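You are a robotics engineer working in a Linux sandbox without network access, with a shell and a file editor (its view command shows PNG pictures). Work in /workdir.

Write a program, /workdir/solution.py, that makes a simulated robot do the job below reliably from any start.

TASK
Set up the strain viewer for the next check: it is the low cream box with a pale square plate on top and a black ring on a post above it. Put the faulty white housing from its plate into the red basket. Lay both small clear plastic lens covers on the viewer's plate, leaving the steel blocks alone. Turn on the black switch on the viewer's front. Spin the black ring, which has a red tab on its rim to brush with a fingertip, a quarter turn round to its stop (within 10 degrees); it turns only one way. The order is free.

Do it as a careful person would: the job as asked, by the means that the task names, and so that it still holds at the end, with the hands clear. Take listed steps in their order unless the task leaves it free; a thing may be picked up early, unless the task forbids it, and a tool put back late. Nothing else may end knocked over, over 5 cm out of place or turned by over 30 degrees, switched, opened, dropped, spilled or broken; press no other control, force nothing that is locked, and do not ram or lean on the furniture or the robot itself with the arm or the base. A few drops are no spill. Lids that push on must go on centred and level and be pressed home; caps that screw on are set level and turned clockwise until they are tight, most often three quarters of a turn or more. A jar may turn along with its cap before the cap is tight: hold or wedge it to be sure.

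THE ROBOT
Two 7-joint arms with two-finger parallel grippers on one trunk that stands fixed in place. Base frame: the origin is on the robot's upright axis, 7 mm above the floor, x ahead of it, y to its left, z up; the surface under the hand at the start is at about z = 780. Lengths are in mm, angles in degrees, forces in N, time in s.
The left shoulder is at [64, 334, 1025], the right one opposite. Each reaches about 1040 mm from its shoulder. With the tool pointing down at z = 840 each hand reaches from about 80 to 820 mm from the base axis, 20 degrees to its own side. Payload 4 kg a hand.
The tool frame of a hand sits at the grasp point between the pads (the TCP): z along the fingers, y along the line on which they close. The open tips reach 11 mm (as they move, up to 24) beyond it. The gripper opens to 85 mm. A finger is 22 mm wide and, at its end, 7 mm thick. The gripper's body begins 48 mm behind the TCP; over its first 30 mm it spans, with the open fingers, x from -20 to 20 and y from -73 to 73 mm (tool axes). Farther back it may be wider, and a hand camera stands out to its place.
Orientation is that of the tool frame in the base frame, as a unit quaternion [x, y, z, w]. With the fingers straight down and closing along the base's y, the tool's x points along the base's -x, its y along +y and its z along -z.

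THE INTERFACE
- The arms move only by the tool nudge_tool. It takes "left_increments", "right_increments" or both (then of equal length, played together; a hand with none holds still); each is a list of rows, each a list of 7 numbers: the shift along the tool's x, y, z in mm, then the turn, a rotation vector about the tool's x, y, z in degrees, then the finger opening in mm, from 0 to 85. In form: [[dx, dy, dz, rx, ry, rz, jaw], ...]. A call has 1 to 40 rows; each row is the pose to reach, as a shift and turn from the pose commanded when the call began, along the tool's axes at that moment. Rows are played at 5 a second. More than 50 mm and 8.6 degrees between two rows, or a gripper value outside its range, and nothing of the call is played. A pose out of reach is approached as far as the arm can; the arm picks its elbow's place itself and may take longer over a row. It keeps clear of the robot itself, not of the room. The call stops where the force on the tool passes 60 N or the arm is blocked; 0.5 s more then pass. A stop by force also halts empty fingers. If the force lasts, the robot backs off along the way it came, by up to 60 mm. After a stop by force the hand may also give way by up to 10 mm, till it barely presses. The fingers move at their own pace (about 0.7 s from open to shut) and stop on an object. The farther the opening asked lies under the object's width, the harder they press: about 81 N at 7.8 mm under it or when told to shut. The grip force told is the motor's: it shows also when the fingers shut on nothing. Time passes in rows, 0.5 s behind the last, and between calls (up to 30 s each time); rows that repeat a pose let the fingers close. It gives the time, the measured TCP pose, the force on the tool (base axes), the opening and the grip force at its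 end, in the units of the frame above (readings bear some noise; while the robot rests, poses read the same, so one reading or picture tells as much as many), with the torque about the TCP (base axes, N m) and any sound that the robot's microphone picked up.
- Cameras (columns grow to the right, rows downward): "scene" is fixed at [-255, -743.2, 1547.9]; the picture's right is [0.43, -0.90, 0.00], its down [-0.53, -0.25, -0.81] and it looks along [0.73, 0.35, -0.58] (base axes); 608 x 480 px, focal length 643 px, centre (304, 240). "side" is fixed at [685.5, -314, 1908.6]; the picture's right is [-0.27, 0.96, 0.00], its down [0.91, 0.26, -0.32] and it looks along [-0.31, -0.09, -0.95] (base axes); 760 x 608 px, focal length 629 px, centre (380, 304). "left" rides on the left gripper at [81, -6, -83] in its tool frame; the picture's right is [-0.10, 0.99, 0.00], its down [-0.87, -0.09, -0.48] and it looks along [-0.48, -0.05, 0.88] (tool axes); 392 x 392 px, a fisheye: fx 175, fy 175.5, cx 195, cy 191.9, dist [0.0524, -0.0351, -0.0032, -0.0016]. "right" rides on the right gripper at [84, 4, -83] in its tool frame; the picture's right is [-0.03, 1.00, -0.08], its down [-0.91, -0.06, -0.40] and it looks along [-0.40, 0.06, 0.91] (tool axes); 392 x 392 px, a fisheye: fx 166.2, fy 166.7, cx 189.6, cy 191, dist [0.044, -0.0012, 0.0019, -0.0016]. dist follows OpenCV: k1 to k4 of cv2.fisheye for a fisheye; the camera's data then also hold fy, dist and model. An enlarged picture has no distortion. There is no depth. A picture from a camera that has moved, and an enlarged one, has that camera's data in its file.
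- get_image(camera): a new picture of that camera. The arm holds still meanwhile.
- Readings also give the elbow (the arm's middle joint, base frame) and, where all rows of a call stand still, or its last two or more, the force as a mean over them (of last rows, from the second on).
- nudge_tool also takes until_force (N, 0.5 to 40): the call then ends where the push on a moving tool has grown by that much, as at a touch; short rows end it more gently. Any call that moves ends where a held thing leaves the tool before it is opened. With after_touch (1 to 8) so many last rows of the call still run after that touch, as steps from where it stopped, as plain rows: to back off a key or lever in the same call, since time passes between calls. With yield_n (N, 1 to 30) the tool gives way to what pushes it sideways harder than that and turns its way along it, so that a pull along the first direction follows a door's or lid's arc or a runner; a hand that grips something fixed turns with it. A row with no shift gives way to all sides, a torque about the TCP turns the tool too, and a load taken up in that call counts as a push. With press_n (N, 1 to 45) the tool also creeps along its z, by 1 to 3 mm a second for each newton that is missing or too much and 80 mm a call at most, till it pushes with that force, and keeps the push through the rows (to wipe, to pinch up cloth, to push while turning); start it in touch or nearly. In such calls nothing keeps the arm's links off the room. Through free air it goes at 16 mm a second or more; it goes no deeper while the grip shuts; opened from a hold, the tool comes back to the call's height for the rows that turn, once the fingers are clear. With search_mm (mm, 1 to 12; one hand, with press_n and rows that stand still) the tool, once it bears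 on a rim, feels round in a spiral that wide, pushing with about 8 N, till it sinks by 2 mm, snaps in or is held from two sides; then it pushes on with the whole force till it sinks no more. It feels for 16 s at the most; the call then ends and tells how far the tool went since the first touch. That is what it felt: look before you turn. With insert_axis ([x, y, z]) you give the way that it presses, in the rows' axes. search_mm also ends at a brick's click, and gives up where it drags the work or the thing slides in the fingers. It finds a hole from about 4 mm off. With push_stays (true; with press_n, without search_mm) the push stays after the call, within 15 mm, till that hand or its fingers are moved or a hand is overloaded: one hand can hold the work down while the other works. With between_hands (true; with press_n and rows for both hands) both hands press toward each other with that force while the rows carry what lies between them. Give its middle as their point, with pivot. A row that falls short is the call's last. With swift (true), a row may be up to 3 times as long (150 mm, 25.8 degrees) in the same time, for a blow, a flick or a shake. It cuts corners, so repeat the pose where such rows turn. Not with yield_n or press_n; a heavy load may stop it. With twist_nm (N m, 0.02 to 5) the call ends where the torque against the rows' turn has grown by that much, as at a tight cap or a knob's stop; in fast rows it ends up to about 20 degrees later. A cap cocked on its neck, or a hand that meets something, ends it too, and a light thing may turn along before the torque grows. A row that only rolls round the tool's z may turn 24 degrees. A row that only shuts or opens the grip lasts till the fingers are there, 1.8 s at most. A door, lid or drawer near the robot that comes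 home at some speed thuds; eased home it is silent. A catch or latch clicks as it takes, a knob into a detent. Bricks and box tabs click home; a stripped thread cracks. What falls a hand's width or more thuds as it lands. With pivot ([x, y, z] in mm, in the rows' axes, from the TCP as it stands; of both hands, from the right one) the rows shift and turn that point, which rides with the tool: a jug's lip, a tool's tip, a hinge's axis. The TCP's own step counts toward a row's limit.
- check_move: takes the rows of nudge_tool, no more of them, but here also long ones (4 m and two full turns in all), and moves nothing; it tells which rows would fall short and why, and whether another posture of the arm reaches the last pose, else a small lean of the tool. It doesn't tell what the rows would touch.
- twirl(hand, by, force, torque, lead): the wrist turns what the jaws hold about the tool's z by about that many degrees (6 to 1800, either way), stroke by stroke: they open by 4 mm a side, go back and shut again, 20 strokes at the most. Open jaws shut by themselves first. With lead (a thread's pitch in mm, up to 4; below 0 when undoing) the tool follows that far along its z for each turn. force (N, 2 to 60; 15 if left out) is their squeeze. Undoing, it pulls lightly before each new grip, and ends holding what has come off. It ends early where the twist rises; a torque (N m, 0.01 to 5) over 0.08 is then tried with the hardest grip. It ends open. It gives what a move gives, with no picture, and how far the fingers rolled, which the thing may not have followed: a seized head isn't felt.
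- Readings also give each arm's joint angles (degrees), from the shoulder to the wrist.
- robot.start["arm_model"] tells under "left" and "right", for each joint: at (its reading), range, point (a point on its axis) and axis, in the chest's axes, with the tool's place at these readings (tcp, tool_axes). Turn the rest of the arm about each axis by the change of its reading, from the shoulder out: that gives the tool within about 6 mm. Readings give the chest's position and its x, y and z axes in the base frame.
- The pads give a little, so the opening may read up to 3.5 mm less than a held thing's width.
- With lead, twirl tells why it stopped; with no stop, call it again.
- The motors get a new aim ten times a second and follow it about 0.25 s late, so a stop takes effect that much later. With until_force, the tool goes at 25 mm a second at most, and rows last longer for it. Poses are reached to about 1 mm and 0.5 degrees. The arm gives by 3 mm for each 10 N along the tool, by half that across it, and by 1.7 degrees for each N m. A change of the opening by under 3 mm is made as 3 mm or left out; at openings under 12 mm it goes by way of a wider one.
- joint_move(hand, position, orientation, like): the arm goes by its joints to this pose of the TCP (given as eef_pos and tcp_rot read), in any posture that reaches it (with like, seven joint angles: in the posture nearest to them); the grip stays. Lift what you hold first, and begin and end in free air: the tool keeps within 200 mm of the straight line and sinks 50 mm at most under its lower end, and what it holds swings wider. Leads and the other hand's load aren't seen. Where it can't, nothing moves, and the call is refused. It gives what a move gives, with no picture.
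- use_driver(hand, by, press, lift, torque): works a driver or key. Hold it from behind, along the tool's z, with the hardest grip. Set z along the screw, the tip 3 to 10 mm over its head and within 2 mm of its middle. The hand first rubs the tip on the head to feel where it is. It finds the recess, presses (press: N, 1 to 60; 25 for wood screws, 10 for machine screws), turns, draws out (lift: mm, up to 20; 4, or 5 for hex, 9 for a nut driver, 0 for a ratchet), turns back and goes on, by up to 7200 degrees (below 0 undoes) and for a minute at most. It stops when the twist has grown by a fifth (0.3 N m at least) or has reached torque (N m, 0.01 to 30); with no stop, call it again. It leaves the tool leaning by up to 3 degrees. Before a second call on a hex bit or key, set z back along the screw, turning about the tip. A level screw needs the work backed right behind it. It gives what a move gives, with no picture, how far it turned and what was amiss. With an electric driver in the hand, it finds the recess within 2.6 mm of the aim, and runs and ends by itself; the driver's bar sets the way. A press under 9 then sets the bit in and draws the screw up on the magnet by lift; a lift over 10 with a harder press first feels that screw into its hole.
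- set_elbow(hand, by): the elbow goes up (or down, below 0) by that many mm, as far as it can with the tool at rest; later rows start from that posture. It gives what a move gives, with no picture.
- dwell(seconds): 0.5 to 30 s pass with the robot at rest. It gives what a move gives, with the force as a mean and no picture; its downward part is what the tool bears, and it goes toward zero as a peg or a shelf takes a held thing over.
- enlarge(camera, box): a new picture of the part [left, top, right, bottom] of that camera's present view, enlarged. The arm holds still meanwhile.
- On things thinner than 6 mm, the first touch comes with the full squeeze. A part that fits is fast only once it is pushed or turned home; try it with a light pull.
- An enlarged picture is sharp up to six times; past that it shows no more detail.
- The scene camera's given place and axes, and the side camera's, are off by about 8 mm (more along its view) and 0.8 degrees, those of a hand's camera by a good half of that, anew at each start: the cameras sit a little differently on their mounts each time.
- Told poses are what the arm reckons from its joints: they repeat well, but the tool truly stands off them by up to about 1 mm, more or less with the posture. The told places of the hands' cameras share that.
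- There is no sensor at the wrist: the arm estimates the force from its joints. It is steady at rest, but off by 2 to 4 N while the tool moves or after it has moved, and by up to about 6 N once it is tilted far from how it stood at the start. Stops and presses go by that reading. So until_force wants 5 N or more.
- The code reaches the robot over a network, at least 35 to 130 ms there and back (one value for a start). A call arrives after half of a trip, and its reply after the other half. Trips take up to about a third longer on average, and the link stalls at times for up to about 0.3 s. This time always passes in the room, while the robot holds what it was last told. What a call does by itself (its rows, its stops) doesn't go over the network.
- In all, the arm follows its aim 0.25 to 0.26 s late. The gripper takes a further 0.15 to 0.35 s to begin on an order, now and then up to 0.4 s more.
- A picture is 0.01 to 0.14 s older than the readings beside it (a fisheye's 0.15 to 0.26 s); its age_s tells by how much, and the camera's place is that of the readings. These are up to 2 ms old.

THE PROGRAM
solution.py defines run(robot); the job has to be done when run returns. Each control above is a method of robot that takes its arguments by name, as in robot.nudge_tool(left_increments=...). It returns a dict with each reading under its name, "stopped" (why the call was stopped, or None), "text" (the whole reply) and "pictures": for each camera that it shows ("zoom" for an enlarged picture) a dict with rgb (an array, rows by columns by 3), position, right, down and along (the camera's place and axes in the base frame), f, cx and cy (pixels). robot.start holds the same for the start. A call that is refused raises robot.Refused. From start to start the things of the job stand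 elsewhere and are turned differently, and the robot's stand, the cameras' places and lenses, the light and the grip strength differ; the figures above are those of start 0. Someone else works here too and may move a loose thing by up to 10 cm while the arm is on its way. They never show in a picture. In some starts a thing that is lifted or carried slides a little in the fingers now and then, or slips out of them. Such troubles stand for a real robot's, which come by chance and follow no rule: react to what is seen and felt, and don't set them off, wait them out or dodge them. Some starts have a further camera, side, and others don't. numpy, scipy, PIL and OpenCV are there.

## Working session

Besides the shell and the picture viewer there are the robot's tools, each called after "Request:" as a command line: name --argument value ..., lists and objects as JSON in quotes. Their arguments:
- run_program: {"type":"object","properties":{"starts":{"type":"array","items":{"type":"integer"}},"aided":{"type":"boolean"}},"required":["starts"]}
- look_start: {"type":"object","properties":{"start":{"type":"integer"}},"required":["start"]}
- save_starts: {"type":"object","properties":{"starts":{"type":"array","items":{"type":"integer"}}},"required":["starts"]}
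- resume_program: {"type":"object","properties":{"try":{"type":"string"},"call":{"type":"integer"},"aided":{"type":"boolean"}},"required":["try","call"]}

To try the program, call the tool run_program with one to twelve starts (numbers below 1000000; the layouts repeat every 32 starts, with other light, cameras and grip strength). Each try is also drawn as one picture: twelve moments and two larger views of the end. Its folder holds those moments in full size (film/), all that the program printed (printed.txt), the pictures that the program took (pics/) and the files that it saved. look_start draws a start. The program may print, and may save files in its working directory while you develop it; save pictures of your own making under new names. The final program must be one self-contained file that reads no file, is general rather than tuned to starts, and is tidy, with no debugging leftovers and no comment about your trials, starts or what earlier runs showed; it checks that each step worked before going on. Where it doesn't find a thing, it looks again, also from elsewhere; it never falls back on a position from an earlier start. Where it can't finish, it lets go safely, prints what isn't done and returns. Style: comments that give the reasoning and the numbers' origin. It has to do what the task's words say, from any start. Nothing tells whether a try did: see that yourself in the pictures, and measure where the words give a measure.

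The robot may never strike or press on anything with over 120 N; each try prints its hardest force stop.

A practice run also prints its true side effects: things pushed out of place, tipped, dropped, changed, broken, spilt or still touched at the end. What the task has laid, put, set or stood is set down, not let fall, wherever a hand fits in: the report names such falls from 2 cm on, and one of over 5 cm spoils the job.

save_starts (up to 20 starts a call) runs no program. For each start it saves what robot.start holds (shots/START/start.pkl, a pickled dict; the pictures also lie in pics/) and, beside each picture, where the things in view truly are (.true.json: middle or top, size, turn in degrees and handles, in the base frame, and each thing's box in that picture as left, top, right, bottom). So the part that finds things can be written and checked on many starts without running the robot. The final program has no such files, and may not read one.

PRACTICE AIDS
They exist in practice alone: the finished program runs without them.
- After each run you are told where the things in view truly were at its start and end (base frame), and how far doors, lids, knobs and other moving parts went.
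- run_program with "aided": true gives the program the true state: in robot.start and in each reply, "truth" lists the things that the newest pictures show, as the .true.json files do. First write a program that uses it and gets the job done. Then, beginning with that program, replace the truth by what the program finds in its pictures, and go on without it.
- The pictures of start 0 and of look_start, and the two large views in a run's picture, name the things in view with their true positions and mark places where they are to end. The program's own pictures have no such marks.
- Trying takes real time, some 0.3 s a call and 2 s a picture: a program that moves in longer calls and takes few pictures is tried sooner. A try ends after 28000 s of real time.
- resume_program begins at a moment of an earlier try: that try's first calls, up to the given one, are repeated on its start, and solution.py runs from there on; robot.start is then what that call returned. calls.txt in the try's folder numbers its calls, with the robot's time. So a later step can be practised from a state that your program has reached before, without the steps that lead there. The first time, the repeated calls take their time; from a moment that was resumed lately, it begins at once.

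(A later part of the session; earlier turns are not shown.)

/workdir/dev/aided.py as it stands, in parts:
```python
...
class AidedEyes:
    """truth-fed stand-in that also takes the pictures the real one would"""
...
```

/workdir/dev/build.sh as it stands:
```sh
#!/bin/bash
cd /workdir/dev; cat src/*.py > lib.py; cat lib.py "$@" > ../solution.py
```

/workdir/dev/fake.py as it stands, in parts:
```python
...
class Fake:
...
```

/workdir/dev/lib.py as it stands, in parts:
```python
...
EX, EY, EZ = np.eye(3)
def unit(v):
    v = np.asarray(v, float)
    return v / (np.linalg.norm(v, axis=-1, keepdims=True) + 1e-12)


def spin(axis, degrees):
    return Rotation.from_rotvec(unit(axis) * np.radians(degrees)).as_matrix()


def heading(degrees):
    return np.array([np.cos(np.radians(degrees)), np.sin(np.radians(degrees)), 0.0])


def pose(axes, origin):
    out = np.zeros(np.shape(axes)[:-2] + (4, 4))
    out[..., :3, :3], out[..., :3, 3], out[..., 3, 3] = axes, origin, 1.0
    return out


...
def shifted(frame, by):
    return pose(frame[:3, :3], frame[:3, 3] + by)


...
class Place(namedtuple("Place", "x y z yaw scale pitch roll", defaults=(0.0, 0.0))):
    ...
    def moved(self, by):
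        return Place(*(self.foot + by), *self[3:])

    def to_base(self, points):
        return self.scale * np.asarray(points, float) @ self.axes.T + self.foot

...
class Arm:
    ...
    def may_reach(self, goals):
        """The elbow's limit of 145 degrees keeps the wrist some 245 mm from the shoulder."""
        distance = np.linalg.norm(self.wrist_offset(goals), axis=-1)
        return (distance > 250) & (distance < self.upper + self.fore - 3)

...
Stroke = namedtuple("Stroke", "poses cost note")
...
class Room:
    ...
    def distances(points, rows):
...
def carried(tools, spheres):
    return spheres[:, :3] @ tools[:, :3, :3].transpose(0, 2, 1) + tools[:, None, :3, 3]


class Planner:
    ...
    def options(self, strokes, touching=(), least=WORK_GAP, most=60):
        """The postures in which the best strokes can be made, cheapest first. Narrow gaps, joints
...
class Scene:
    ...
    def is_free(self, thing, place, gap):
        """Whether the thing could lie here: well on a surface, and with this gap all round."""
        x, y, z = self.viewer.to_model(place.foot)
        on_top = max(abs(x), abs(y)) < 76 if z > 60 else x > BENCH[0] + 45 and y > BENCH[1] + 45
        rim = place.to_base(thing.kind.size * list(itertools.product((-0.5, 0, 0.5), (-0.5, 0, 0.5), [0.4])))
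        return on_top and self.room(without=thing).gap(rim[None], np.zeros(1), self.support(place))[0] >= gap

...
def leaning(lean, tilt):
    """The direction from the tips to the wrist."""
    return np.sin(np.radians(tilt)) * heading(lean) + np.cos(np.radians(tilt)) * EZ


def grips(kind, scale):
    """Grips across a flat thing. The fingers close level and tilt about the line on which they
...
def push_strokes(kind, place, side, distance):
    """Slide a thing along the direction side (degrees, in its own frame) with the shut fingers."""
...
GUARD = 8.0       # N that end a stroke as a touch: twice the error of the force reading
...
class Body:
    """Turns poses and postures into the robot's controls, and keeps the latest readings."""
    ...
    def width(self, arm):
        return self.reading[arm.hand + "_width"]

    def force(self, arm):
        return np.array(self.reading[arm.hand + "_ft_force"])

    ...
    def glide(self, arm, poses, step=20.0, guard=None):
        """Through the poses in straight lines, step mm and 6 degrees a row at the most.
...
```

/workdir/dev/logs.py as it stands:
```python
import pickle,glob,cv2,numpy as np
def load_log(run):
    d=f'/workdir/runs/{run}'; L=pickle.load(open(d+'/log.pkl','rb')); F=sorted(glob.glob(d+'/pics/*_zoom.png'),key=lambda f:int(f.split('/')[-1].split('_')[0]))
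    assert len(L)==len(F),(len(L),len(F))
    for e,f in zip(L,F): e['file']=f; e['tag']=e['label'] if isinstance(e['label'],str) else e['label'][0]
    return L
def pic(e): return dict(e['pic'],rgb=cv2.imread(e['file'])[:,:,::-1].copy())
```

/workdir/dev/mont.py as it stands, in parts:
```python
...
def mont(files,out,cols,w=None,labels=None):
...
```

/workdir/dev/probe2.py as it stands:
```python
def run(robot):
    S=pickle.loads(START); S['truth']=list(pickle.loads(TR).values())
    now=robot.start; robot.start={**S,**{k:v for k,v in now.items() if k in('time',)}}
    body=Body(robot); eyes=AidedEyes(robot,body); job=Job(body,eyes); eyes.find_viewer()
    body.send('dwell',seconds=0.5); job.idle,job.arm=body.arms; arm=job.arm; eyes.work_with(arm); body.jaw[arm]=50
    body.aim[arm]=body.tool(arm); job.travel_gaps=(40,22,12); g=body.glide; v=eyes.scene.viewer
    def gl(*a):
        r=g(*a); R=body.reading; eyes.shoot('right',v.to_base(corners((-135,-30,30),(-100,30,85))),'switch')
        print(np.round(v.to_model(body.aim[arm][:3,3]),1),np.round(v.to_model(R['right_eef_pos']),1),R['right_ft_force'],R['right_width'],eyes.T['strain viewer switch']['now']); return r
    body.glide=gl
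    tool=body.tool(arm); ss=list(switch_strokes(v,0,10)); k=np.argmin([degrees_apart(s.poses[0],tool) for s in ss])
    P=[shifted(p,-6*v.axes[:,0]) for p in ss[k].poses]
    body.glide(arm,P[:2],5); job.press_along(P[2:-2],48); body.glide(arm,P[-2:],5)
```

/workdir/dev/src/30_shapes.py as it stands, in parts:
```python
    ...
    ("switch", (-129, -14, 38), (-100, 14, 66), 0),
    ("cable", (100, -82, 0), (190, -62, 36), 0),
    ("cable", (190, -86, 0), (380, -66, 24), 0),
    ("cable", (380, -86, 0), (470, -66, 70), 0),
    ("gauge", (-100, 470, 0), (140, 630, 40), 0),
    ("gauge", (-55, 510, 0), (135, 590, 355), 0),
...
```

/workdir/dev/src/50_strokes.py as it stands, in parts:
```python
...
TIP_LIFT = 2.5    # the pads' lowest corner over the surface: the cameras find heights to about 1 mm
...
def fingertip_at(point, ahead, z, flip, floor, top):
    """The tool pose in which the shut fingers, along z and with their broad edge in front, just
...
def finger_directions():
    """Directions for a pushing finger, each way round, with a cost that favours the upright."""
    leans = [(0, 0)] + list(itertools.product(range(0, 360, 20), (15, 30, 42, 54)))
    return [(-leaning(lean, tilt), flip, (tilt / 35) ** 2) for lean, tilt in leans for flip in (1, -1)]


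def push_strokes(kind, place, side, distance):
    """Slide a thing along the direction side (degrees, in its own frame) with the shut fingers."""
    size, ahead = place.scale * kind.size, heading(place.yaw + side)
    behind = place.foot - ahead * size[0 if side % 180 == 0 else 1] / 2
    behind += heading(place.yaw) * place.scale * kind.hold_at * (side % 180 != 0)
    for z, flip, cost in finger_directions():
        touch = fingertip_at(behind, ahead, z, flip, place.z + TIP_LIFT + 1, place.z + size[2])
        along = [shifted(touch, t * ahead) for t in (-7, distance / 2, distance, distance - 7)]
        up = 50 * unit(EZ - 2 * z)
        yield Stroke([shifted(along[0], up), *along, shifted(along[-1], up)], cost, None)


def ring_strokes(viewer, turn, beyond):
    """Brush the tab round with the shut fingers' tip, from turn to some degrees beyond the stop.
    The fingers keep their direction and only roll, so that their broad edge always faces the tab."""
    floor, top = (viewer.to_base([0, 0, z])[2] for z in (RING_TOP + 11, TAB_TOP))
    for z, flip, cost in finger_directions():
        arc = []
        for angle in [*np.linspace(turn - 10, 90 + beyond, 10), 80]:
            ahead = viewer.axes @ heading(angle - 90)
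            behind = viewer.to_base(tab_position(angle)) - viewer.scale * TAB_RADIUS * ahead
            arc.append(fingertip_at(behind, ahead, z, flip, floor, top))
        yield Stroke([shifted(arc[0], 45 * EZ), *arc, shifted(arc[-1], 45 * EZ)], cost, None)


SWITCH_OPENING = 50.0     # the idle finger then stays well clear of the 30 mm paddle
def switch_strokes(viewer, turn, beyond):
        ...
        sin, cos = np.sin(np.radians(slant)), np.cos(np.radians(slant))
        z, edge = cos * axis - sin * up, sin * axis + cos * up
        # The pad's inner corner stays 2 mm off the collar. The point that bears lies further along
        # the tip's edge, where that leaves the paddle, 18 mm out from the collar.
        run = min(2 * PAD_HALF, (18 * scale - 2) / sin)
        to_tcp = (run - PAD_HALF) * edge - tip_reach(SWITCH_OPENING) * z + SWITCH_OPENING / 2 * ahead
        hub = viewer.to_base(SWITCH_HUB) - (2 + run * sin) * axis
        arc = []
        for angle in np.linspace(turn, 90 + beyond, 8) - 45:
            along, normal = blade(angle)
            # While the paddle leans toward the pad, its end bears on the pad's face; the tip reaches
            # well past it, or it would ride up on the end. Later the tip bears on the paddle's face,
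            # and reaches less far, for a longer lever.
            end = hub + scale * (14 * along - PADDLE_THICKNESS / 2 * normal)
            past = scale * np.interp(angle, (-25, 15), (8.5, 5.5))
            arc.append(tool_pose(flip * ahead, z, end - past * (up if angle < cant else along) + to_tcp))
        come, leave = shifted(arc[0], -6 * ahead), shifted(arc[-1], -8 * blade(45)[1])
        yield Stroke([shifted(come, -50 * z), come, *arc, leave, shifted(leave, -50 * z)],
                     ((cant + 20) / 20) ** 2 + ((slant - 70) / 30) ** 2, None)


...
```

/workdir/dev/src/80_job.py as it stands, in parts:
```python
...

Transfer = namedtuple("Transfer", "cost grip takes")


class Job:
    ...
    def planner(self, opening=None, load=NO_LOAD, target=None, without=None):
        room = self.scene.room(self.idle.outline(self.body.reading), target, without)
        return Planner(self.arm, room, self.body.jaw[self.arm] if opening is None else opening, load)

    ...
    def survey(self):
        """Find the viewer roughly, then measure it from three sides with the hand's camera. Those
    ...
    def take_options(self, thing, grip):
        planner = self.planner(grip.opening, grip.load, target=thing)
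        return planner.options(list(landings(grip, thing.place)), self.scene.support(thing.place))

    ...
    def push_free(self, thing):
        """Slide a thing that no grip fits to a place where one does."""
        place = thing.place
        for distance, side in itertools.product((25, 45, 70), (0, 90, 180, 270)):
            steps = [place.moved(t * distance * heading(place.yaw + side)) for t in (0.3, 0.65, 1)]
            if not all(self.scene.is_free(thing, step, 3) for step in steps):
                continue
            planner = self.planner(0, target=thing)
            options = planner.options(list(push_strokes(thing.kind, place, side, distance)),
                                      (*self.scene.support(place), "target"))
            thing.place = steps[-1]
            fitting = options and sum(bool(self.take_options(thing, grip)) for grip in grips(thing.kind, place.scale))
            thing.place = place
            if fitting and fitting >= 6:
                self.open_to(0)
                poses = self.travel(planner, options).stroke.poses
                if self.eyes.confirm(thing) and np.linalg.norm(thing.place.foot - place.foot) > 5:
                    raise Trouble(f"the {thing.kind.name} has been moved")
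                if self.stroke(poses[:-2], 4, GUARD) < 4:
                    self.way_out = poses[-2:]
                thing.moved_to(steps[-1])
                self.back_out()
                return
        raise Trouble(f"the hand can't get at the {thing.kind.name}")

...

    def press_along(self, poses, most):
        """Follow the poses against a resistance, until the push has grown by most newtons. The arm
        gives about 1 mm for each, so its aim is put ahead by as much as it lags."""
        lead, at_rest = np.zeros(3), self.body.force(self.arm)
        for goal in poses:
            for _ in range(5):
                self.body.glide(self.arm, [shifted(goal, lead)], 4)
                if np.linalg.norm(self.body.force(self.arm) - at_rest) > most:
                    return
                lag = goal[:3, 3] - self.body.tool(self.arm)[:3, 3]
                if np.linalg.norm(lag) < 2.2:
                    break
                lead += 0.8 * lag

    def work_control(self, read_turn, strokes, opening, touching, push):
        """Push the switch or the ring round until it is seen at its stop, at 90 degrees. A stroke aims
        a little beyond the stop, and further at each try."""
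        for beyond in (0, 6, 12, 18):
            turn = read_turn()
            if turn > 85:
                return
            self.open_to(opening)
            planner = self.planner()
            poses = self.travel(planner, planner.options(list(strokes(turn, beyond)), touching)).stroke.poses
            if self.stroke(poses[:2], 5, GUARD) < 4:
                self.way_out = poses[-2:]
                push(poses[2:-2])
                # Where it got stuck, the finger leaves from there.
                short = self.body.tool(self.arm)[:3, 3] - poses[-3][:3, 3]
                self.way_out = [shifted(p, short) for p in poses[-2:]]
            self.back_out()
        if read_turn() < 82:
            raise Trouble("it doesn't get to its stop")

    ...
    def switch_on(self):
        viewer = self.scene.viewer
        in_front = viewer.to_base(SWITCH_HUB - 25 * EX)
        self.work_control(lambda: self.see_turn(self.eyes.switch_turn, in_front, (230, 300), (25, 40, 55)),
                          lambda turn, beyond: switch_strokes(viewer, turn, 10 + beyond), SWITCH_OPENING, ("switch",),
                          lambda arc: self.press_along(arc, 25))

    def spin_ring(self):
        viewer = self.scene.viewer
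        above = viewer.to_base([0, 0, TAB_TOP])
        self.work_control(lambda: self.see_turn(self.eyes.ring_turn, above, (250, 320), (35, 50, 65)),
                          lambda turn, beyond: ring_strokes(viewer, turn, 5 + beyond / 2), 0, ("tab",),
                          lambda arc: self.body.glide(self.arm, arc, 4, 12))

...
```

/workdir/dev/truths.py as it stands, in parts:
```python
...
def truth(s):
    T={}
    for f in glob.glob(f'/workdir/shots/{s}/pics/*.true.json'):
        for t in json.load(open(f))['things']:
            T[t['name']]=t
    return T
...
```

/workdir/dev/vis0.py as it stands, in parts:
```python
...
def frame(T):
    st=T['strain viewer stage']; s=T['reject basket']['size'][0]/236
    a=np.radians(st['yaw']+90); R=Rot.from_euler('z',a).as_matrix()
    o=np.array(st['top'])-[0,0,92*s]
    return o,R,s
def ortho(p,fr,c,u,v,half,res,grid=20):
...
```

Request:
resume_program --try "007_start5" --call 358 --aided true

```text
start 5: the program ran to its end; ended at 451 s after 55 calls; force stops 0; side effects: none; picture: runs/010_start5/film.png
truly, at the start (base frame, mm): faulty housing middle [583.0, -384.0, 869.0], turned -6.0 degrees; reject basket middle [398.0, -159.0, 801.0], turned 9.0 degrees; sample lens cover middle [443.0, -605.0, 780.0], turned 51.0 degrees; strain viewer stage top [529.0, -448.0, 860.0], turned -84.0 degrees; dull lens cover middle [877.0, -226.0, 780.0], turned -66.0 degrees; strain viewer switch middle [422.0, -460.0, 822.0], turned to 0.0 degrees (shut 0.0, open 90.0); strain viewer filter ring middle [522.0, -449.0, 1042.0], turned to 0.0 degrees (shut 0.0, open 90.0); thickness gauge plunger middle [456.0, 69.0, 1012.0], slid to -0.0 (shut 0.0, open 43.0)
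truly, at the end (base frame, mm): faulty housing middle [396.0, -141.0, 785.0], turned 94.0 degrees; reject basket middle [398.0, -159.0, 801.0], turned 9.0 degrees; sample lens cover middle [505.0, -479.0, 867.0], turned 66.0 degrees; strain viewer stage top [529.0, -448.0, 860.0], turned -84.0 degrees; dull lens cover middle [887.0, -232.0, 780.0], turned -67.0 degrees; strain viewer switch middle [422.0, -460.0, 822.0], turned to 66.3 degrees (shut 0.0, open 90.0); strain viewer filter ring middle [522.0, -449.0, 1042.0], turned to 0.0 degrees (shut 0.0, open 90.0); test bench third drawer middle [448.0, -447.0, 652.0], slid to 0.0 (shut 0.0, open 327.0); colour record sheet middle [291.0, 510.0, 773.0], its own corners [[206.0, 595.0, 772.0], [245.0, 399.0, 772.0], [376.0, 425.0, 772.0], [337.0, 621.0, 772.0]], 100% lying open
truly, parts that move: strain viewer switch turns from 0 (shut) to 90 (open) degrees: 0 at the start, 0 to 66.3 on the way, 66.3 at the end; strain viewer filter ring turns from 0 (shut) to 90 (open) degrees: 0 at the start, 0 to 0 on the way, 0 at the end; thickness gauge plunger slides from 0 (shut) to 43 (open) mm: -0 at the start, -0 to -0 on the way, -0 at the end; test bench third drawer slides from 0 (shut) to 327 (open) mm: 0 at the start, 0 to 0 on the way, 0 at the end
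[-131.7   -3.8   75.9] [-132.2   -3.3   75.7] [-0.9, -0.5, 0.9] 50.4 0.0
[-131.7  -10.    77. ] [-131.4   -9.8   77.3] [-2.2, 0.5, -0.4] 50.4 -0.0
[-131.7  -12.    80.1] [-131.5   -9.7   78. ] [-0.9, 4.6, -5.3] 50.8 0.0
[-131.9  -13.9   81.9] [-131.9   -9.9   78.7] [-0.3, 6.5, -6.9] 51.2 0.0
[-131.8  -15.6   83. ] [-131.9  -10.    78.9] [0.6, 7.8, -9.0] 51.2 0.1
[-131.6  -17.2   84. ] [-131.9  -10.1   79.1] [0.6, 9.2, -12.1] 51.2 0.1
[-131.6  -19.8   87.1] [-131.8  -10.3   79.6] [0.6, 12.7, -15.9] 51.6 0.2
[-131.6  -23.2   90.1] [-131.9  -10.3   80.3] [1.2, 15.9, -20.2] 52.0 0.8
[-131.4  -26.6   92.5] [-131.7  -10.7   80.2] [1.1, 19.6, -23.9] 52.4 1.1
[-131.4  -29.7   95. ] [-132.1  -18.9   87.9] [-1.7, 16.6, -13.8] 52.0 43.6
[-131.1  -26.3   91.4] [-132.3  -18.8   88. ] [-4.5, 12.3, -4.4] 51.6 43.8
[-130.7  -25.    90.4] [-132.3  -18.7   88.1] [-4.7, 10.9, -2.3] 51.6 43.8
[-130.2  -23.4   88.7] [-132.4  -18.5   88.1] [-6.9, 8.1, 2.3] 51.6 43.9
[-129.7  -22.    87.1] [-131.8  -18.5   87.7] [-5.4, 6.8, 2.1] 51.2 43.9
[-129.7  -20.6   85.8] [-129.9  -18.3   86.2] [-3.8, 3.7, 1.9] 51.2 43.9
[-131.1  -19.3   85.7] [-130.1  -18.1   86. ] [-0.6, 2.7, 0.8] 50.8 43.9
[-131.1  -21.4   87.8] [-130.4  -18.3   86.1] [-0.3, 5.0, -2.5] 50.8 43.9
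[-132.1  -21.9   89.5] [-131.   -18.1   87.6] [-0.5, 4.2, -5.9] 50.8 43.9
[-132.1  -24.3   90.2] [-131.1  -18.4   87.6] [-0.1, 7.0, -6.7] 51.2 43.9
[-132.7  -26.6   91.2] [-131.   -18.6   87.6] [0.2, 9.9, -8.1] 51.6 43.9
[-133.3  -28.7   92.2] [-131.   -19.2   87.5] [2.2, 13.3, -10.1] 52.0 44.0
[-133.8  -30.4   93.4] [-131.   -19.3   87.5] [2.4, 14.9, -12.5] 52.0 44.0
[-134.4  -32.    94.5] [-131.4  -20.1   87.9] [4.9, 16.6, -13.2] 52.0 48.4
[-134.4  -34.4   94.3] [-131.8  -22.3   89.3] [5.4, 18.6, -9.8] 52.4 55.7
[-134.4  -36.8   93.6] [-131.5  -23.4   89.4] [3.0, 18.0, -7.7] 52.4 59.8
[-134.6  -38.9   92.5] [-131.9  -24.9   89.2] [4.1, 20.0, -4.6] 52.4 65.6
[-140.9  -11.1  145.1] [-140.2  -10.7  144.4] [0.2, -0.7, -2.4] 50.4 66.3
```

```bash
cd /workdir/dev; python3 - <<'E'
p='src/80_job.py'; s=open(p).read()
old=s[s.index("    def press_along("):s.index("    def work_control(")]
new='''    def press_along(self, poses):
        """Follow an arc whose last two poses lie at and beyond a stop. A control may be stiff, and the
        arm and the finger give, so the aim is put ahead by as much as the pad lags until it gets on.
        The stop is felt as a push clearly harder than any on the way."""
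        body, arm = self.body, self.arm
        goals, at_rest = np.array(poses)[:, :3, 3], body.force(arm)
        index, lead, hardest = 0, np.zeros(3), 0.0
        for _ in range(80):
            stopped = body.glide(arm, [shifted(poses[index], lead)], 4)
            push, tool = at_rest - body.force(arm), body.tool(arm)
            if index < len(poses) - 2:
                hardest = max(hardest, np.linalg.norm(push))
            if stopped or np.linalg.norm(push) > min(GUARD + 1.2 * hardest, HARDEST_PUSH):
                return
            pad = tool[:3, 3] - (body.width(arm) - body.jaw[arm]) * np.sign(push @ tool[:3, 1]) * tool[:3, 1]
            apart = np.linalg.norm(goals - pad, axis=1)
            if apart[index] > 2.2 and apart.argmin() <= index:
                lead += min(apart[index], 3.0) * unit(goals[index] - pad)
                continue
            index = max(index, apart.argmin()) + 1
            if index == len(poses):
                return
            way = unit(goals[index] - goals[index - 1])
            lead = way * max((body.aim[arm][:3, 3] - pad) @ way, 0)

'''
s=s.replace(old,new)
s=s.replace("opening, touching, push):","opening, touching):").replace("push(poses[2:-2])","self.press_along(poses[2:-2])")
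s=s.replace('''10 + beyond), SWITCH_OPENING, ("switch",),
                          lambda arc: self.press_along(arc, 25))''','''25 + beyond), SWITCH_OPENING, ("switch",))''')
s=s.replace('''5 + beyond / 2), 0, ("tab",),
                          lambda arc: self.body.glide(self.arm, arc, 4, 12))''','''5 + beyond / 2), 0, ("tab",))''')
s=s.replace("\nTransfer = ","HARDEST_PUSH = 50.0     # N: a control may take 42, and the robot stops at 60\n\nTransfer = ",1)
open(p,'w').write(s)
p='src/50_strokes.py'; s=open(p).read()
s=s.replace("(8.5, 5.5)","(8.5, 5.0)").replace("90 + beyond, 8) - 45","90 + beyond, 9) - 45")
open(p,'w').write(s)
p='probe2.py'; s=open(p).read()
s=s[:s.index("    tool=body.tool(arm); ss")]+"    job.switch_on(); print('ring'); job.spin_ring()\n"
open(p,'w').write(s)
E
./build.sh aided.py st.py probe2.py
```

```text
(no output)
```

Request:
resume_program --try "007_start5" --call 358 --aided true

```text
start 5: the program ran to its end; ended at 494 s after 112 calls; force stops 0; side effects: none; picture: runs/011_start5/film.png
truly, at the start (base frame, mm): faulty housing middle [583.0, -384.0, 869.0], turned -6.0 degrees; reject basket middle [398.0, -159.0, 801.0], turned 9.0 degrees; sample lens cover middle [443.0, -605.0, 780.0], turned 51.0 degrees; strain viewer stage top [529.0, -448.0, 860.0], turned -84.0 degrees; dull lens cover middle [877.0, -226.0, 780.0], turned -66.0 degrees; strain viewer switch middle [422.0, -460.0, 822.0], turned to 0.0 degrees (shut 0.0, open 90.0); strain viewer filter ring middle [522.0, -449.0, 1042.0], turned to 0.0 degrees (shut 0.0, open 90.0); thickness gauge plunger middle [456.0, 69.0, 1012.0], slid to -0.0 (shut 0.0, open 43.0)
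truly, at the end (base frame, mm): faulty housing middle [396.0, -141.0, 785.0], turned 94.0 degrees; reject basket middle [398.0, -159.0, 801.0], turned 9.0 degrees; sample lens cover middle [505.0, -479.0, 867.0], turned 66.0 degrees; strain viewer stage top [529.0, -448.0, 860.0], turned -84.0 degrees; dull lens cover middle [887.0, -232.0, 780.0], turned -67.0 degrees; strain viewer switch middle [422.0, -460.0, 822.0], turned to 90.0 degrees (shut 0.0, open 90.0); strain viewer filter ring middle [525.0, -451.0, 1042.0], turned to 90.0 degrees (shut 0.0, open 90.0); colour record sheet middle [291.0, 510.0, 773.0], its own corners [[206.0, 595.0, 772.0], [245.0, 399.0, 772.0], [376.0, 425.0, 772.0], [337.0, 621.0, 772.0]], 100% lying open
truly, parts that move: strain viewer switch turns from 0 (shut) to 90 (open) degrees: 0 at the start, 0 to 90 on the way, 90 at the end; strain viewer filter ring turns from 0 (shut) to 90 (open) degrees: 0 at the start, 0 to 90 on the way, 90 at the end; thickness gauge plunger slides from 0 (shut) to 43 (open) mm: -0 at the start, -0 to -0 on the way, -0 at the end; test bench third drawer slides from 0 (shut) to 327 (open) mm: 0 at the start, 0 to 0 on the way, 0 at the end
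   89.7] [-124.9  -11.1   78.5] [0.3, 21.8, -23.7] 52.4 1.2
[-125.7  -31.1   91.3] [-124.9  -11.4   78.4] [2.6, 23.8, -25.8] 52.8 1.5
[-126.1  -33.8   93. ] [-125.4  -19.2   86. ] [-0.6, 20.3, -12.8] 52.4 44.7
[-125.4  -31.1  101. ] [-125.4  -30.9  101. ] [0.0, -1.7, -0.5] 50.4 53.7
[-125.4  -28.7   86.8] [-124.4  -26.4   91.3] [0.9, 3.5, 10.7] 51.6 53.7
[-126.1  -29.1   83.7] [-125.7  -27.5   88.4] [-0.8, 2.6, 10.5] 52.0 53.8
[-134.8  -12.5  145.5] [-135.   -12.4  145.8] [0.1, -0.4, -2.9] 50.4 53.8
[-125.4  -12.1   87.1] [-125.5  -12.1   86.6] [-1.0, -0.8, -0.1] 50.4 53.8
[-125.4  -18.3   88.2] [-126.   -17.9   88.4] [-0.1, -0.4, 0.0] 50.4 53.8
[-125.4  -20.4   89.4] [-125.9  -19.8   89.1] [-0.7, 0.8, -0.9] 50.4 53.8
[-125.4  -22.4   89.5] [-125.9  -20.1   89.1] [-0.9, 3.5, -0.3] 50.8 53.8
[-125.4  -25.9   89.3] [-125.7  -20.4   88.8] [-1.8, 6.6, 1.5] 51.6 53.8
[-125.2  -29.    89.8] [-125.6  -20.8   88.7] [-3.0, 11.6, -0.5] 52.0 53.8
[-125.   -32.1   90.5] [-125.9  -21.3   88.6] [-3.7, 16.0, -1.2] 52.4 53.8
[-124.7  -35.2   91.2] [-125.8  -21.6   88.4] [-5.7, 18.5, -3.5] 52.8 53.9
[-124.4  -38.2   92.2] [-125.3  -24.    88.7] [-6.5, 21.2, -3.9] 52.8 63.4
[-125.4  -40.4   86.5] [-125.5  -26.4   88.3] [-4.7, 22.5, 8.8] 53.2 73.2
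[-125.4  -41.9   83.5] [-125.5  -30.3   87.7] [-3.4, 18.8, 12.9] 53.2 90.0
[-125.4  -40.3   79. ] [-125.6  -30.4   87.5] [-4.0, 16.9, 23.0] 53.2 90.0
[-125.4  -40.6   75.8] [-125.5  -30.8   87.4] [-4.6, 17.2, 30.3] 53.6 90.0
[-125.3  -43.1   74.9] [-125.6  -31.1   87. ] [-5.3, 20.8, 31.1] 54.0 90.0
[-125.   -45.7   74.5] [-125.6  -31.6   86.7] [-6.0, 23.4, 32.8] 54.3 90.0
[-134.7  -16.6  143.8] [-134.6  -16.6  143.9] [-1.0, 1.1, 0.1] 50.4 90.0
ring
[-61.8  31.1 330.2] [-61.3  31.7 330. ] [-1.2, 0.7, 0.6] 0.0 90.0
[-67.3  19.1 330.3] [-67.8  19.5 330.2] [1.1, 0.2, 0.4] 0.0 90.0
[-70.5   6.  330.2] [-70.9   5.8 330.4] [1.1, 0.8, -0.7] 0.0 90.0
[-70.5  -7.1 330. ] [-70.5  -7.5 330.4] [-1.4, 1.0, -1.2] 0.0 90.0
[-67.8 -19.8 329.9] [-67.7 -19.7 329.8] [-0.2, 1.4, -1.7] 0.0 90.0
[-63.  -31.3 330.2] [-63.  -31.4 329.9] [1.0, 2.2, -0.8] 0.0 90.0
[-56.2 -41.6 330.3] [-55.8 -41.9 330. ] [-1.9, 1.4, -0.4] 0.0 90.0
[-47.3 -50.4 330.3] [-47.3 -50.5 329.9] [-1.8, 1.7, 0.1] 0.0 90.0
[-36.9 -58.  330.1] [-36.9 -57.5 330.1] [0.9, -0.1, -1.7] 0.0 90.0
[-24.8 -63.5 329.8] [-27.4 -63.  329.4] [-6.4, 1.3, 0.5] 0.0 90.0
[-22.4 -64.  330.3] [-27.3 -63.  329.5] [-12.8, 2.4, -0.2] 0.0 90.0
[-42.4 -55.7 377.2] [-42.9 -56.  377.3] [0.3, -0.6, -2.4] 0.0 90.0
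```

```bash
cd /workdir; head -34 runs/011_start5/printed.txt
```

```text
[-125.4   -3.8   75.9] [-125.5   -3.9   75.9] [-0.9, 1.8, -0.7] 50.4 0.0
[-125.4  -10.    77. ] [-125.7   -9.7   76.8] [0.1, 0.2, -1.7] 50.4 0.0
[-125.4  -12.1   80.2] [-125.7   -9.6   78.7] [0.0, 2.3, -4.4] 50.8 0.0
[-125.2  -14.9   81.6] [-125.5  -10.    78.6] [-0.2, 6.0, -7.0] 51.2 0.0
[-125.   -17.7   83.1] [-125.5  -10.3   78.4] [-0.6, 9.0, -8.8] 51.6 0.1
[-125.   -20.4   84.7] [-125.4  -10.4   78.4] [-0.2, 11.7, -13.2] 51.6 0.1
[-125.   -23.1   86.4] [-125.3  -10.9   78.4] [-0.2, 15.9, -17.2] 52.0 0.5
[-125.1  -25.7   88.1] [-125.   -10.9   78.5] [0.0, 18.9, -19.7] 52.4 0.7
[-125.4  -28.4   89.7] [-124.9  -11.1   78.5] [0.3, 21.8, -23.7] 52.4 1.2
[-125.7  -31.1   91.3] [-124.9  -11.4   78.4] [2.6, 23.8, -25.8] 52.8 1.5
[-126.1  -33.8   93. ] [-125.4  -19.2   86. ] [-0.6, 20.3, -12.8] 52.4 44.7
[-125.4  -31.1  101. ] [-125.4  -30.9  101. ] [0.0, -1.7, -0.5] 50.4 53.7
[-125.4  -28.7   86.8] [-124.4  -26.4   91.3] [0.9, 3.5, 10.7] 51.6 53.7
[-126.1  -29.1   83.7] [-125.7  -27.5   88.4] [-0.8, 2.6, 10.5] 52.0 53.8
[-134.8  -12.5  145.5] [-135.   -12.4  145.8] [0.1, -0.4, -2.9] 50.4 53.8
[-125.4  -12.1   87.1] [-125.5  -12.1   86.6] [-1.0, -0.8, -0.1] 50.4 53.8
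[-125.4  -18.3   88.2] [-126.   -17.9   88.4] [-0.1, -0.4, 0.0] 50.4 53.8
[-125.4  -20.4   89.4] [-125.9  -19.8   89.1] [-0.7, 0.8, -0.9] 50.4 53.8
[-125.4  -22.4   89.5] [-125.9  -20.1   89.1] [-0.9, 3.5, -0.3] 50.8 53.8
[-125.4  -25.9   89.3] [-125.7  -20.4   88.8] [-1.8, 6.6, 1.5] 51.6 53.8
[-125.2  -29.    89.8] [-125.6  -20.8   88.7] [-3.0, 11.6, -0.5] 52.0 53.8
[-125.   -32.1   90.5] [-125.9  -21.3   88.6] [-3.7, 16.0, -1.2] 52.4 53.8
[-124.7  -35.2   91.2] [-125.8  -21.6   88.4] [-5.7, 18.5, -3.5] 52.8 53.9
[-124.4  -38.2   92.2] [-125.3  -24.    88.7] [-6.5, 21.2, -3.9] 52.8 63.4
[-125.4  -40.4   86.5] [-125.5  -26.4   88.3] [-4.7, 22.5, 8.8] 53.2 73.2
[-125.4  -41.9   83.5] [-125.5  -30.3   87.7] [-3.4, 18.8, 12.9] 53.2 90.0
[-125.4  -40.3   79. ] [-125.6  -30.4   87.5] [-4.0, 16.9, 23.0] 53.2 90.0
[-125.4  -40.6   75.8] [-125.5  -30.8   87.4] [-4.6, 17.2, 30.3] 53.6 90.0
[-125.3  -43.1   74.9] [-125.6  -31.1   87. ] [-5.3, 20.8, 31.1] 54.0 90.0
[-125.   -45.7   74.5] [-125.6  -31.6   86.7] [-6.0, 23.4, 32.8] 54.3 90.0
[-134.7  -16.6  143.8] [-134.6  -16.6  143.9] [-1.0, 1.1, 0.1] 50.4 90.0
ring
[-61.8  31.1 330.2] [-61.3  31.7 330. ] [-1.2, 0.7, 0.6] 0.0 90.0
[-67.3  19.1 330.3] [-67.8  19.5 330.2] [1.1, 0.2, 0.4] 0.0 90.0
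```

```bash
cd /workdir/dev; export OMP_NUM_THREADS=1 OPENBLAS_NUM_THREADS=1; python3 - <<'E'
p='src/80_job.py'; s=open(p).read()
s=s.replace('''            way = unit(goals[index] - goals[index - 1])
''','''            # Only the level part of the push is kept; an upward one would lift the finger off.
            way = unit((goals[index] - goals[index - 1]) * [1, 1, 0])
''')
open(p,'w').write(s)
E
./build.sh aided.py; cat > t1.py <<'E'
from fake import *
R=Fake(7); body=Body(R); eyes=AidedEyes(R,body,False); job=Job(body,eyes); sc=eyes.scene; job.survey(); t=sc.covers[1]; place=t.place; arm=job.arm
room=sc.room(target=t)
def worst(c,r,touch=()):
    D=room.distances(c.reshape(-1,3),room.rows)-np.tile(r,len(c))[:,None]; D[:,[n in touch for n in room.names]]=99
    i,j=np.unravel_index(D.argmin(),D.shape); return round(float(D.min()),1),room.names[j]
for side in (0,90,180,270):
    print(side,[bool(sc.is_free(t,place.moved(d*heading(place.yaw+side)),3)) for d in (0,10,25,45,70)])
    out=[]
    for s in push_strokes(t.kind,place,side,45):
        P=np.array(s.poses)
        if not arm.may_reach(P).all(): continue
        pl=job.planner(0,target=t)
        a=worst(carried(P,pl.fingers),pl.fingers[:,3],('bench','target')); b=worst(carried(P,pl.body),pl.body[:,3])
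        out.append((min(a,b),a,b,np.round(P[0,:3,2],2).tolist()))
    print(len(out),sorted(out)[-3:], len(pl.options(list(push_strokes(t.kind,place,side,45)),('bench','target'))))
    for d in (25,45,70,100):
        t.place=place.moved(d*heading(place.yaw+side)); print(d,sum(bool(job.take_options(t,g)) for g in grips(t.kind,place.scale)),end='; '); t.place=place
    print()
E
python3 t1.py
```

```text
0 [True, True, True, True, True]
36 [((-31.2, 'box'), (-11.2, 'foot'), (-31.2, 'box'), [0.14, -0.8, -0.59]), ((-25.4, 'box'), (-14.0, 'post'), (-25.4, 'box'), [0.25, -0.43, -0.87]), ((-25.4, 'box'), (-14.0, 'post'), (-25.4, 'box'), [0.25, -0.43, -0.87])] 0
25 4; 45 6; 70 2; 100 0; 
90 [True, True, True, False, False]
32 [((-13.8, 'post'), (-2.8, 'cable'), (-13.8, 'post'), [0.33, -0.58, -0.74]), ((-8.7, 'box'), (-4.5, 'cable'), (-8.7, 'box'), [0.4, -0.7, -0.59]), ((-6.1, 'cable'), (-6.1, 'cable'), (-3.9, 'target'), [0.14, -0.8, -0.59])] 0
25 0; 45 0; 70 0; 100 0; 
180 [True, False, False, False, False]
28 [((-15.5, 'post'), (10.5, 'foot'), (-15.5, 'post'), [0.33, -0.58, -0.74]), ((-10.8, 'foot'), (9.5, 'foot'), (-10.8, 'foot'), [0.4, -0.7, -0.59]), ((-10.3, 'post'), (9.5, 'foot'), (-10.3, 'post'), [0.4, -0.7, -0.59])] 0
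25 0; 45 0; 70 0; 100 0; 
270 [True, True, False, False, False]
36 [((-4.8, 'box'), (17.5, 'cable'), (-4.8, 'box'), [0.4, -0.7, -0.59]), ((-1.6, 'post'), (17.5, 'cable'), (-1.6, 'post'), [0.33, -0.58, -0.74]), ((-0.7, 'target'), (8.8, 'cable'), (-0.7, 'target'), [0.14, -0.8, -0.59])] 0
25 0; 45 0; 70 0; 100 0; 
```

```bash
cd /workdir/dev; export OMP_NUM_THREADS=1 OPENBLAS_NUM_THREADS=1; python3 - <<'E'
from logs import *; from mont import *; from vis0 import *; from truths import *
ims=[]
for n in (1,4,5):
    L=load_log(f'007_start{n}'); fr=frame(truth(n))
    E=[e for e in L if e['tag']=='tile' and e['label'][2:]==(195,0)]
    E=sorted(E,key=lambda e:abs(((e['pic']['position']-fr[0])@fr[1]/fr[2])[1]+72)/(e['pic']['position']-fr[0])[2])
    for e in (E[0],E[-1]):
        print(n,np.round((e['pic']['position']-fr[0])@fr[1]/fr[2]))
        ims.append(ortho(pic(e),fr,[195,-20,4],np.array([1,0,0]),np.array([0,1,0]),110,.5))
mont(ims,'m1.png',3)
E
```

```text
1 [-305.   11.  398.]
1 [-144.  270.  397.]
4 [-236.    8.  478.]
4 [ 129. -546.  768.]
5 [-238. -106.  512.]
5 [ 36. 345. 431.]
```

View /workdir/dev/m1.png

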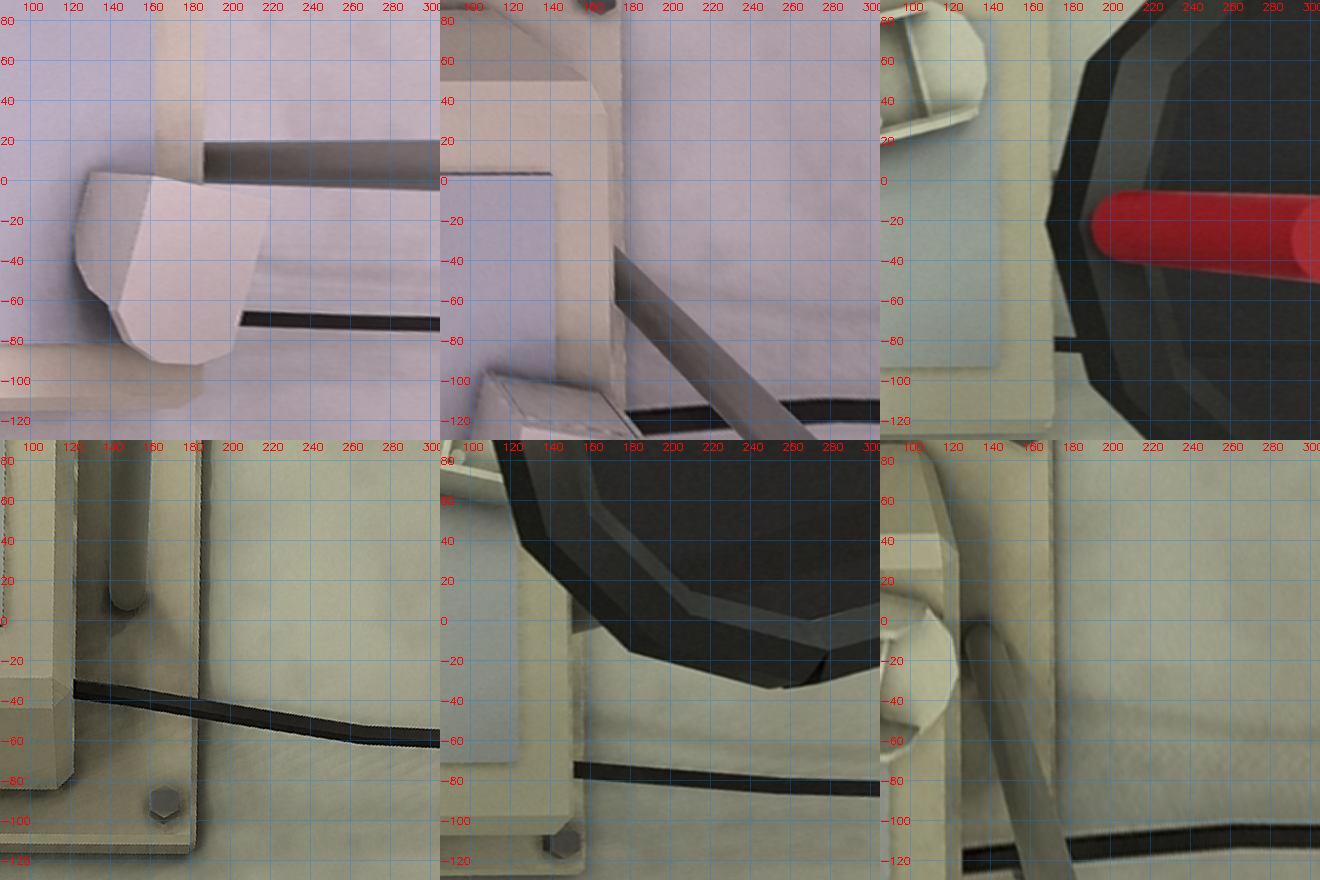

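```bash
cd /workdir/dev; export OMP_NUM_THREADS=1 OPENBLAS_NUM_THREADS=1; python3 - <<'E'
p='src/30_shapes.py'; s=open(p).read()
old=s[s.index('    ("cable", (100'):s.index('    ("gauge", (-100')]
s=s.replace(old,'''    ("lead", (100, -78, 0), (170, -64, 56), 0),
    ("lead", (170, -84, 0), (240, -68, 44), 0),
    ("lead", (240, -88, 0), (380, -70, 34), 0),
    ("lead", (380, -88, 0), (470, -70, 70), 0),
''')
open(p,'w').write(s)
p='src/50_strokes.py'; s=open(p).read()
old=s[s.index("def push_strokes("):s.index("def ring_strokes(")]
s=s.replace(old,'''def push_strokes(kind, place, side, skew, distance):
    """Slide a thing with the shut fingers. They bear on the face opposite to side (degrees, in its
    own frame) and go skew to that, along a line through its middle so that it doesn't spin away."""
    size, ahead, way = place.scale * kind.size, heading(place.yaw + side), heading(place.yaw + side + skew)
    middle = place.to_base(kind.hold_at * EX)
    depth = size[0 if side % 180 == 0 else 1] / 2 + (middle - place.foot) @ ahead
    behind = middle - way * depth / (way @ ahead)
    for z, flip, cost in finger_directions():
        touch = fingertip_at(behind, ahead, z, flip, place.z + TIP_LIFT + 1, place.z + 0.85 * size[2])
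        along = [shifted(touch, t * way) for t in (-5, distance / 3, 2 * distance / 3, distance, distance - 7)]
        up = 50 * unit(EZ - 2 * z)
        yield Stroke([shifted(along[0], up), *along, shifted(along[-1], up)], cost, None)


''')
s=s.replace("itertools.product(range(0, 360, 20), (15, 30, 42, 54))","itertools.product(range(0, 360, 15), (12, 24, 34, 43, 52))")
open(p,'w').write(s)
p='src/80_job.py'; s=open(p).read()
s=s.replace('''        for distance, side in itertools.product((25, 45, 70), (0, 90, 180, 270)):
            steps = [place.moved(t * distance * heading(place.yaw + side)) for t in (0.3, 0.65, 1)]''','''        for distance, skew, side in itertools.product((30, 55, 90), (0, -20, 20), (0, 90, 180, 270)):
            steps = [place.moved(t * distance * heading(place.yaw + side + skew)) for t in (0.3, 0.65, 1)]''')
s=s.replace("place, side, distance)),","place, side, skew, distance)),")
open(p,'w').write(s)
E
./build.sh aided.py; sed -i 's/for side in (0,90,180,270):/for side,skew in ((90,0),(90,-20),(0,20),(0,0)):/; s/place,side,45/place,side,skew,55/g; s/place.yaw+side/place.yaw+side+skew/g' t1.py; python3 t1.py
```

```text
90 [True, True, True, False, False]
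58 [((-9.1, 'box'), (2.2, 'lead'), (-9.1, 'box'), [0.39, -0.68, -0.62]), ((-7.6, 'post'), (1.8, 'lead'), (-7.6, 'post'), [0.18, -0.66, -0.73]), ((-2.1, 'target'), (1.0, 'lead'), (-2.1, 'target'), [0.2, -0.76, -0.62])] 0
25 0; 45 0; 70 0; 100 0; 
90 [True, True, True, True, True]
58 [((-13.2, 'post'), (1.8, 'lead'), (-13.2, 'post'), [0.18, -0.66, -0.73]), ((-11.6, 'post'), (2.4, 'lead'), (-11.6, 'post'), [0.34, -0.59, -0.73]), ((-2.6, 'post'), (1.0, 'lead'), (-2.6, 'post'), [0.2, -0.76, -0.62])] 0
25 0; 45 0; 70 15; 100 19; 
0 [True, True, True, True, True]
58 [((-31.1, 'box'), (-11.5, 'foot'), (-31.1, 'box'), [0.18, -0.66, -0.73]), ((-29.0, 'box'), (-11.4, 'foot'), (-29.0, 'box'), [0.28, -0.48, -0.83]), ((-29.0, 'box'), (-11.4, 'foot'), (-29.0, 'box'), [0.28, -0.48, -0.83])] 0
25 4; 45 6; 70 4; 100 0; 
0 [True, True, True, True, True]
56 [((-29.0, 'box'), (-11.4, 'foot'), (-29.0, 'box'), [0.28, -0.48, -0.83]), ((-28.4, 'post'), (-11.2, 'foot'), (-28.4, 'post'), [0.29, -0.29, -0.91]), ((-28.4, 'post'), (-11.2, 'foot'), (-28.4, 'post'), [0.29, -0.29, -0.91])] 0
25 4; 45 6; 70 2; 100 0; 
```

```bash
cd /workdir/dev; export OMP_NUM_THREADS=1 OPENBLAS_NUM_THREADS=1; python3 - <<'E'
s=open('t1.py').read(); s=s[:s.index('for side,skew')]+'''
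pl=job.planner(0,target=t); size=place.scale*t.kind.size; out=[]
ahead=heading(place.yaw+90)
for skew in (-10,-20):
  way=heading(place.yaw+90+skew)
  for off in (0,6):
   behind=place.foot-way*size[1]/2/(way@ahead)+off*heading(place.yaw)
   for lean,tilt,roll in itertools.product(range(90,140,5),(35,43,52,60),range(0,360,30)):
    z=-leaning(lean+sc.viewer.yaw,tilt)
    touch=fingertip_at(behind,ahead,z,1,place.z+3.5,place.z+12)
    touch=touch@pose(spin(EZ,roll),[0,0,0])
    P=np.array([shifted(touch,d*way) for d in (-5,25,50,80)])
    if not arm.may_reach(P).all(): continue
    a=worst(carried(P,pl.fingers),pl.fingers[:,3],('bench','target')); b=worst(carried(P,pl.body),pl.body[:,3],('target',))
    out.append((min(a[0]+5,b[0]),a,b,skew,off,lean,tilt,roll))
for o in sorted(out)[-25:]: print(o)
print(sc.viewer)
'''
open('t2.py','w').write(s)
E
python3 t2.py
```

```text
(-0.6, (2.3, 'lead'), (-0.6, 'post'), -10, 6, 105, 35, 210)
(-0.5, (-1.6, 'lead'), (-0.5, 'post'), -10, 0, 100, 60, 210)
(-0.5, (-0.3, 'lead'), (-0.5, 'box'), -20, 0, 105, 60, 180)
(-0.0, (2.5, 'lead'), (-0.0, 'post'), -10, 0, 100, 52, 180)
(0.5, (1.5, 'lead'), (0.5, 'post'), -20, 6, 110, 43, 210)
(0.8, (-0.3, 'lead'), (0.8, 'box'), -10, 6, 110, 60, 180)
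(1.0, (-0.4, 'lead'), (1.0, 'bench'), -10, 0, 105, 60, 180)
(1.0, (-0.2, 'lead'), (1.0, 'bench'), -10, 6, 105, 60, 180)
(1.0, (-0.1, 'lead'), (1.0, 'bench'), -20, 6, 105, 60, 180)
(1.0, (1.3, 'lead'), (1.0, 'post'), -10, 0, 105, 43, 210)
(1.4, (1.4, 'lead'), (1.4, 'post'), -10, 6, 110, 43, 210)
(1.5, (-0.3, 'lead'), (1.5, 'post'), -10, 6, 100, 52, 120)
(1.6, (1.4, 'lead'), (1.6, 'post'), -20, 0, 105, 43, 210)
(1.8, (0.8, 'lead'), (1.8, 'post'), -10, 6, 105, 52, 210)
(2.5, (1.2, 'lead'), (2.5, 'post'), -10, 0, 100, 43, 210)
(2.6, (0.8, 'lead'), (2.6, 'post'), -20, 6, 105, 52, 210)
(2.6, (2.7, 'lead'), (2.6, 'post'), -10, 6, 100, 52, 180)
(3.4, (1.3, 'lead'), (3.4, 'post'), -20, 0, 100, 43, 210)
(3.6, (-1.4, 'lead'), (4.3, 'post'), -10, 6, 100, 60, 210)
(4.9, (0.7, 'lead'), (4.9, 'post'), -10, 0, 100, 52, 210)
(5.4, (1.6, 'lead'), (5.4, 'post'), -20, 6, 105, 43, 210)
(5.6, (0.8, 'lead'), (5.6, 'post'), -20, 0, 100, 52, 210)
(5.9, (0.9, 'lead'), (10.6, 'post'), -10, 6, 100, 52, 210)
(6.4, (1.4, 'lead'), (7.7, 'post'), -10, 6, 100, 43, 210)
(6.5, (1.5, 'lead'), (6.6, 'post'), -10, 6, 105, 43, 210)
Place(x=643.0, y=-584.0, z=780.2881355932203, yaw=4.0, scale=0.9533898305084746, pitch=0.0, roll=0.0)
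```

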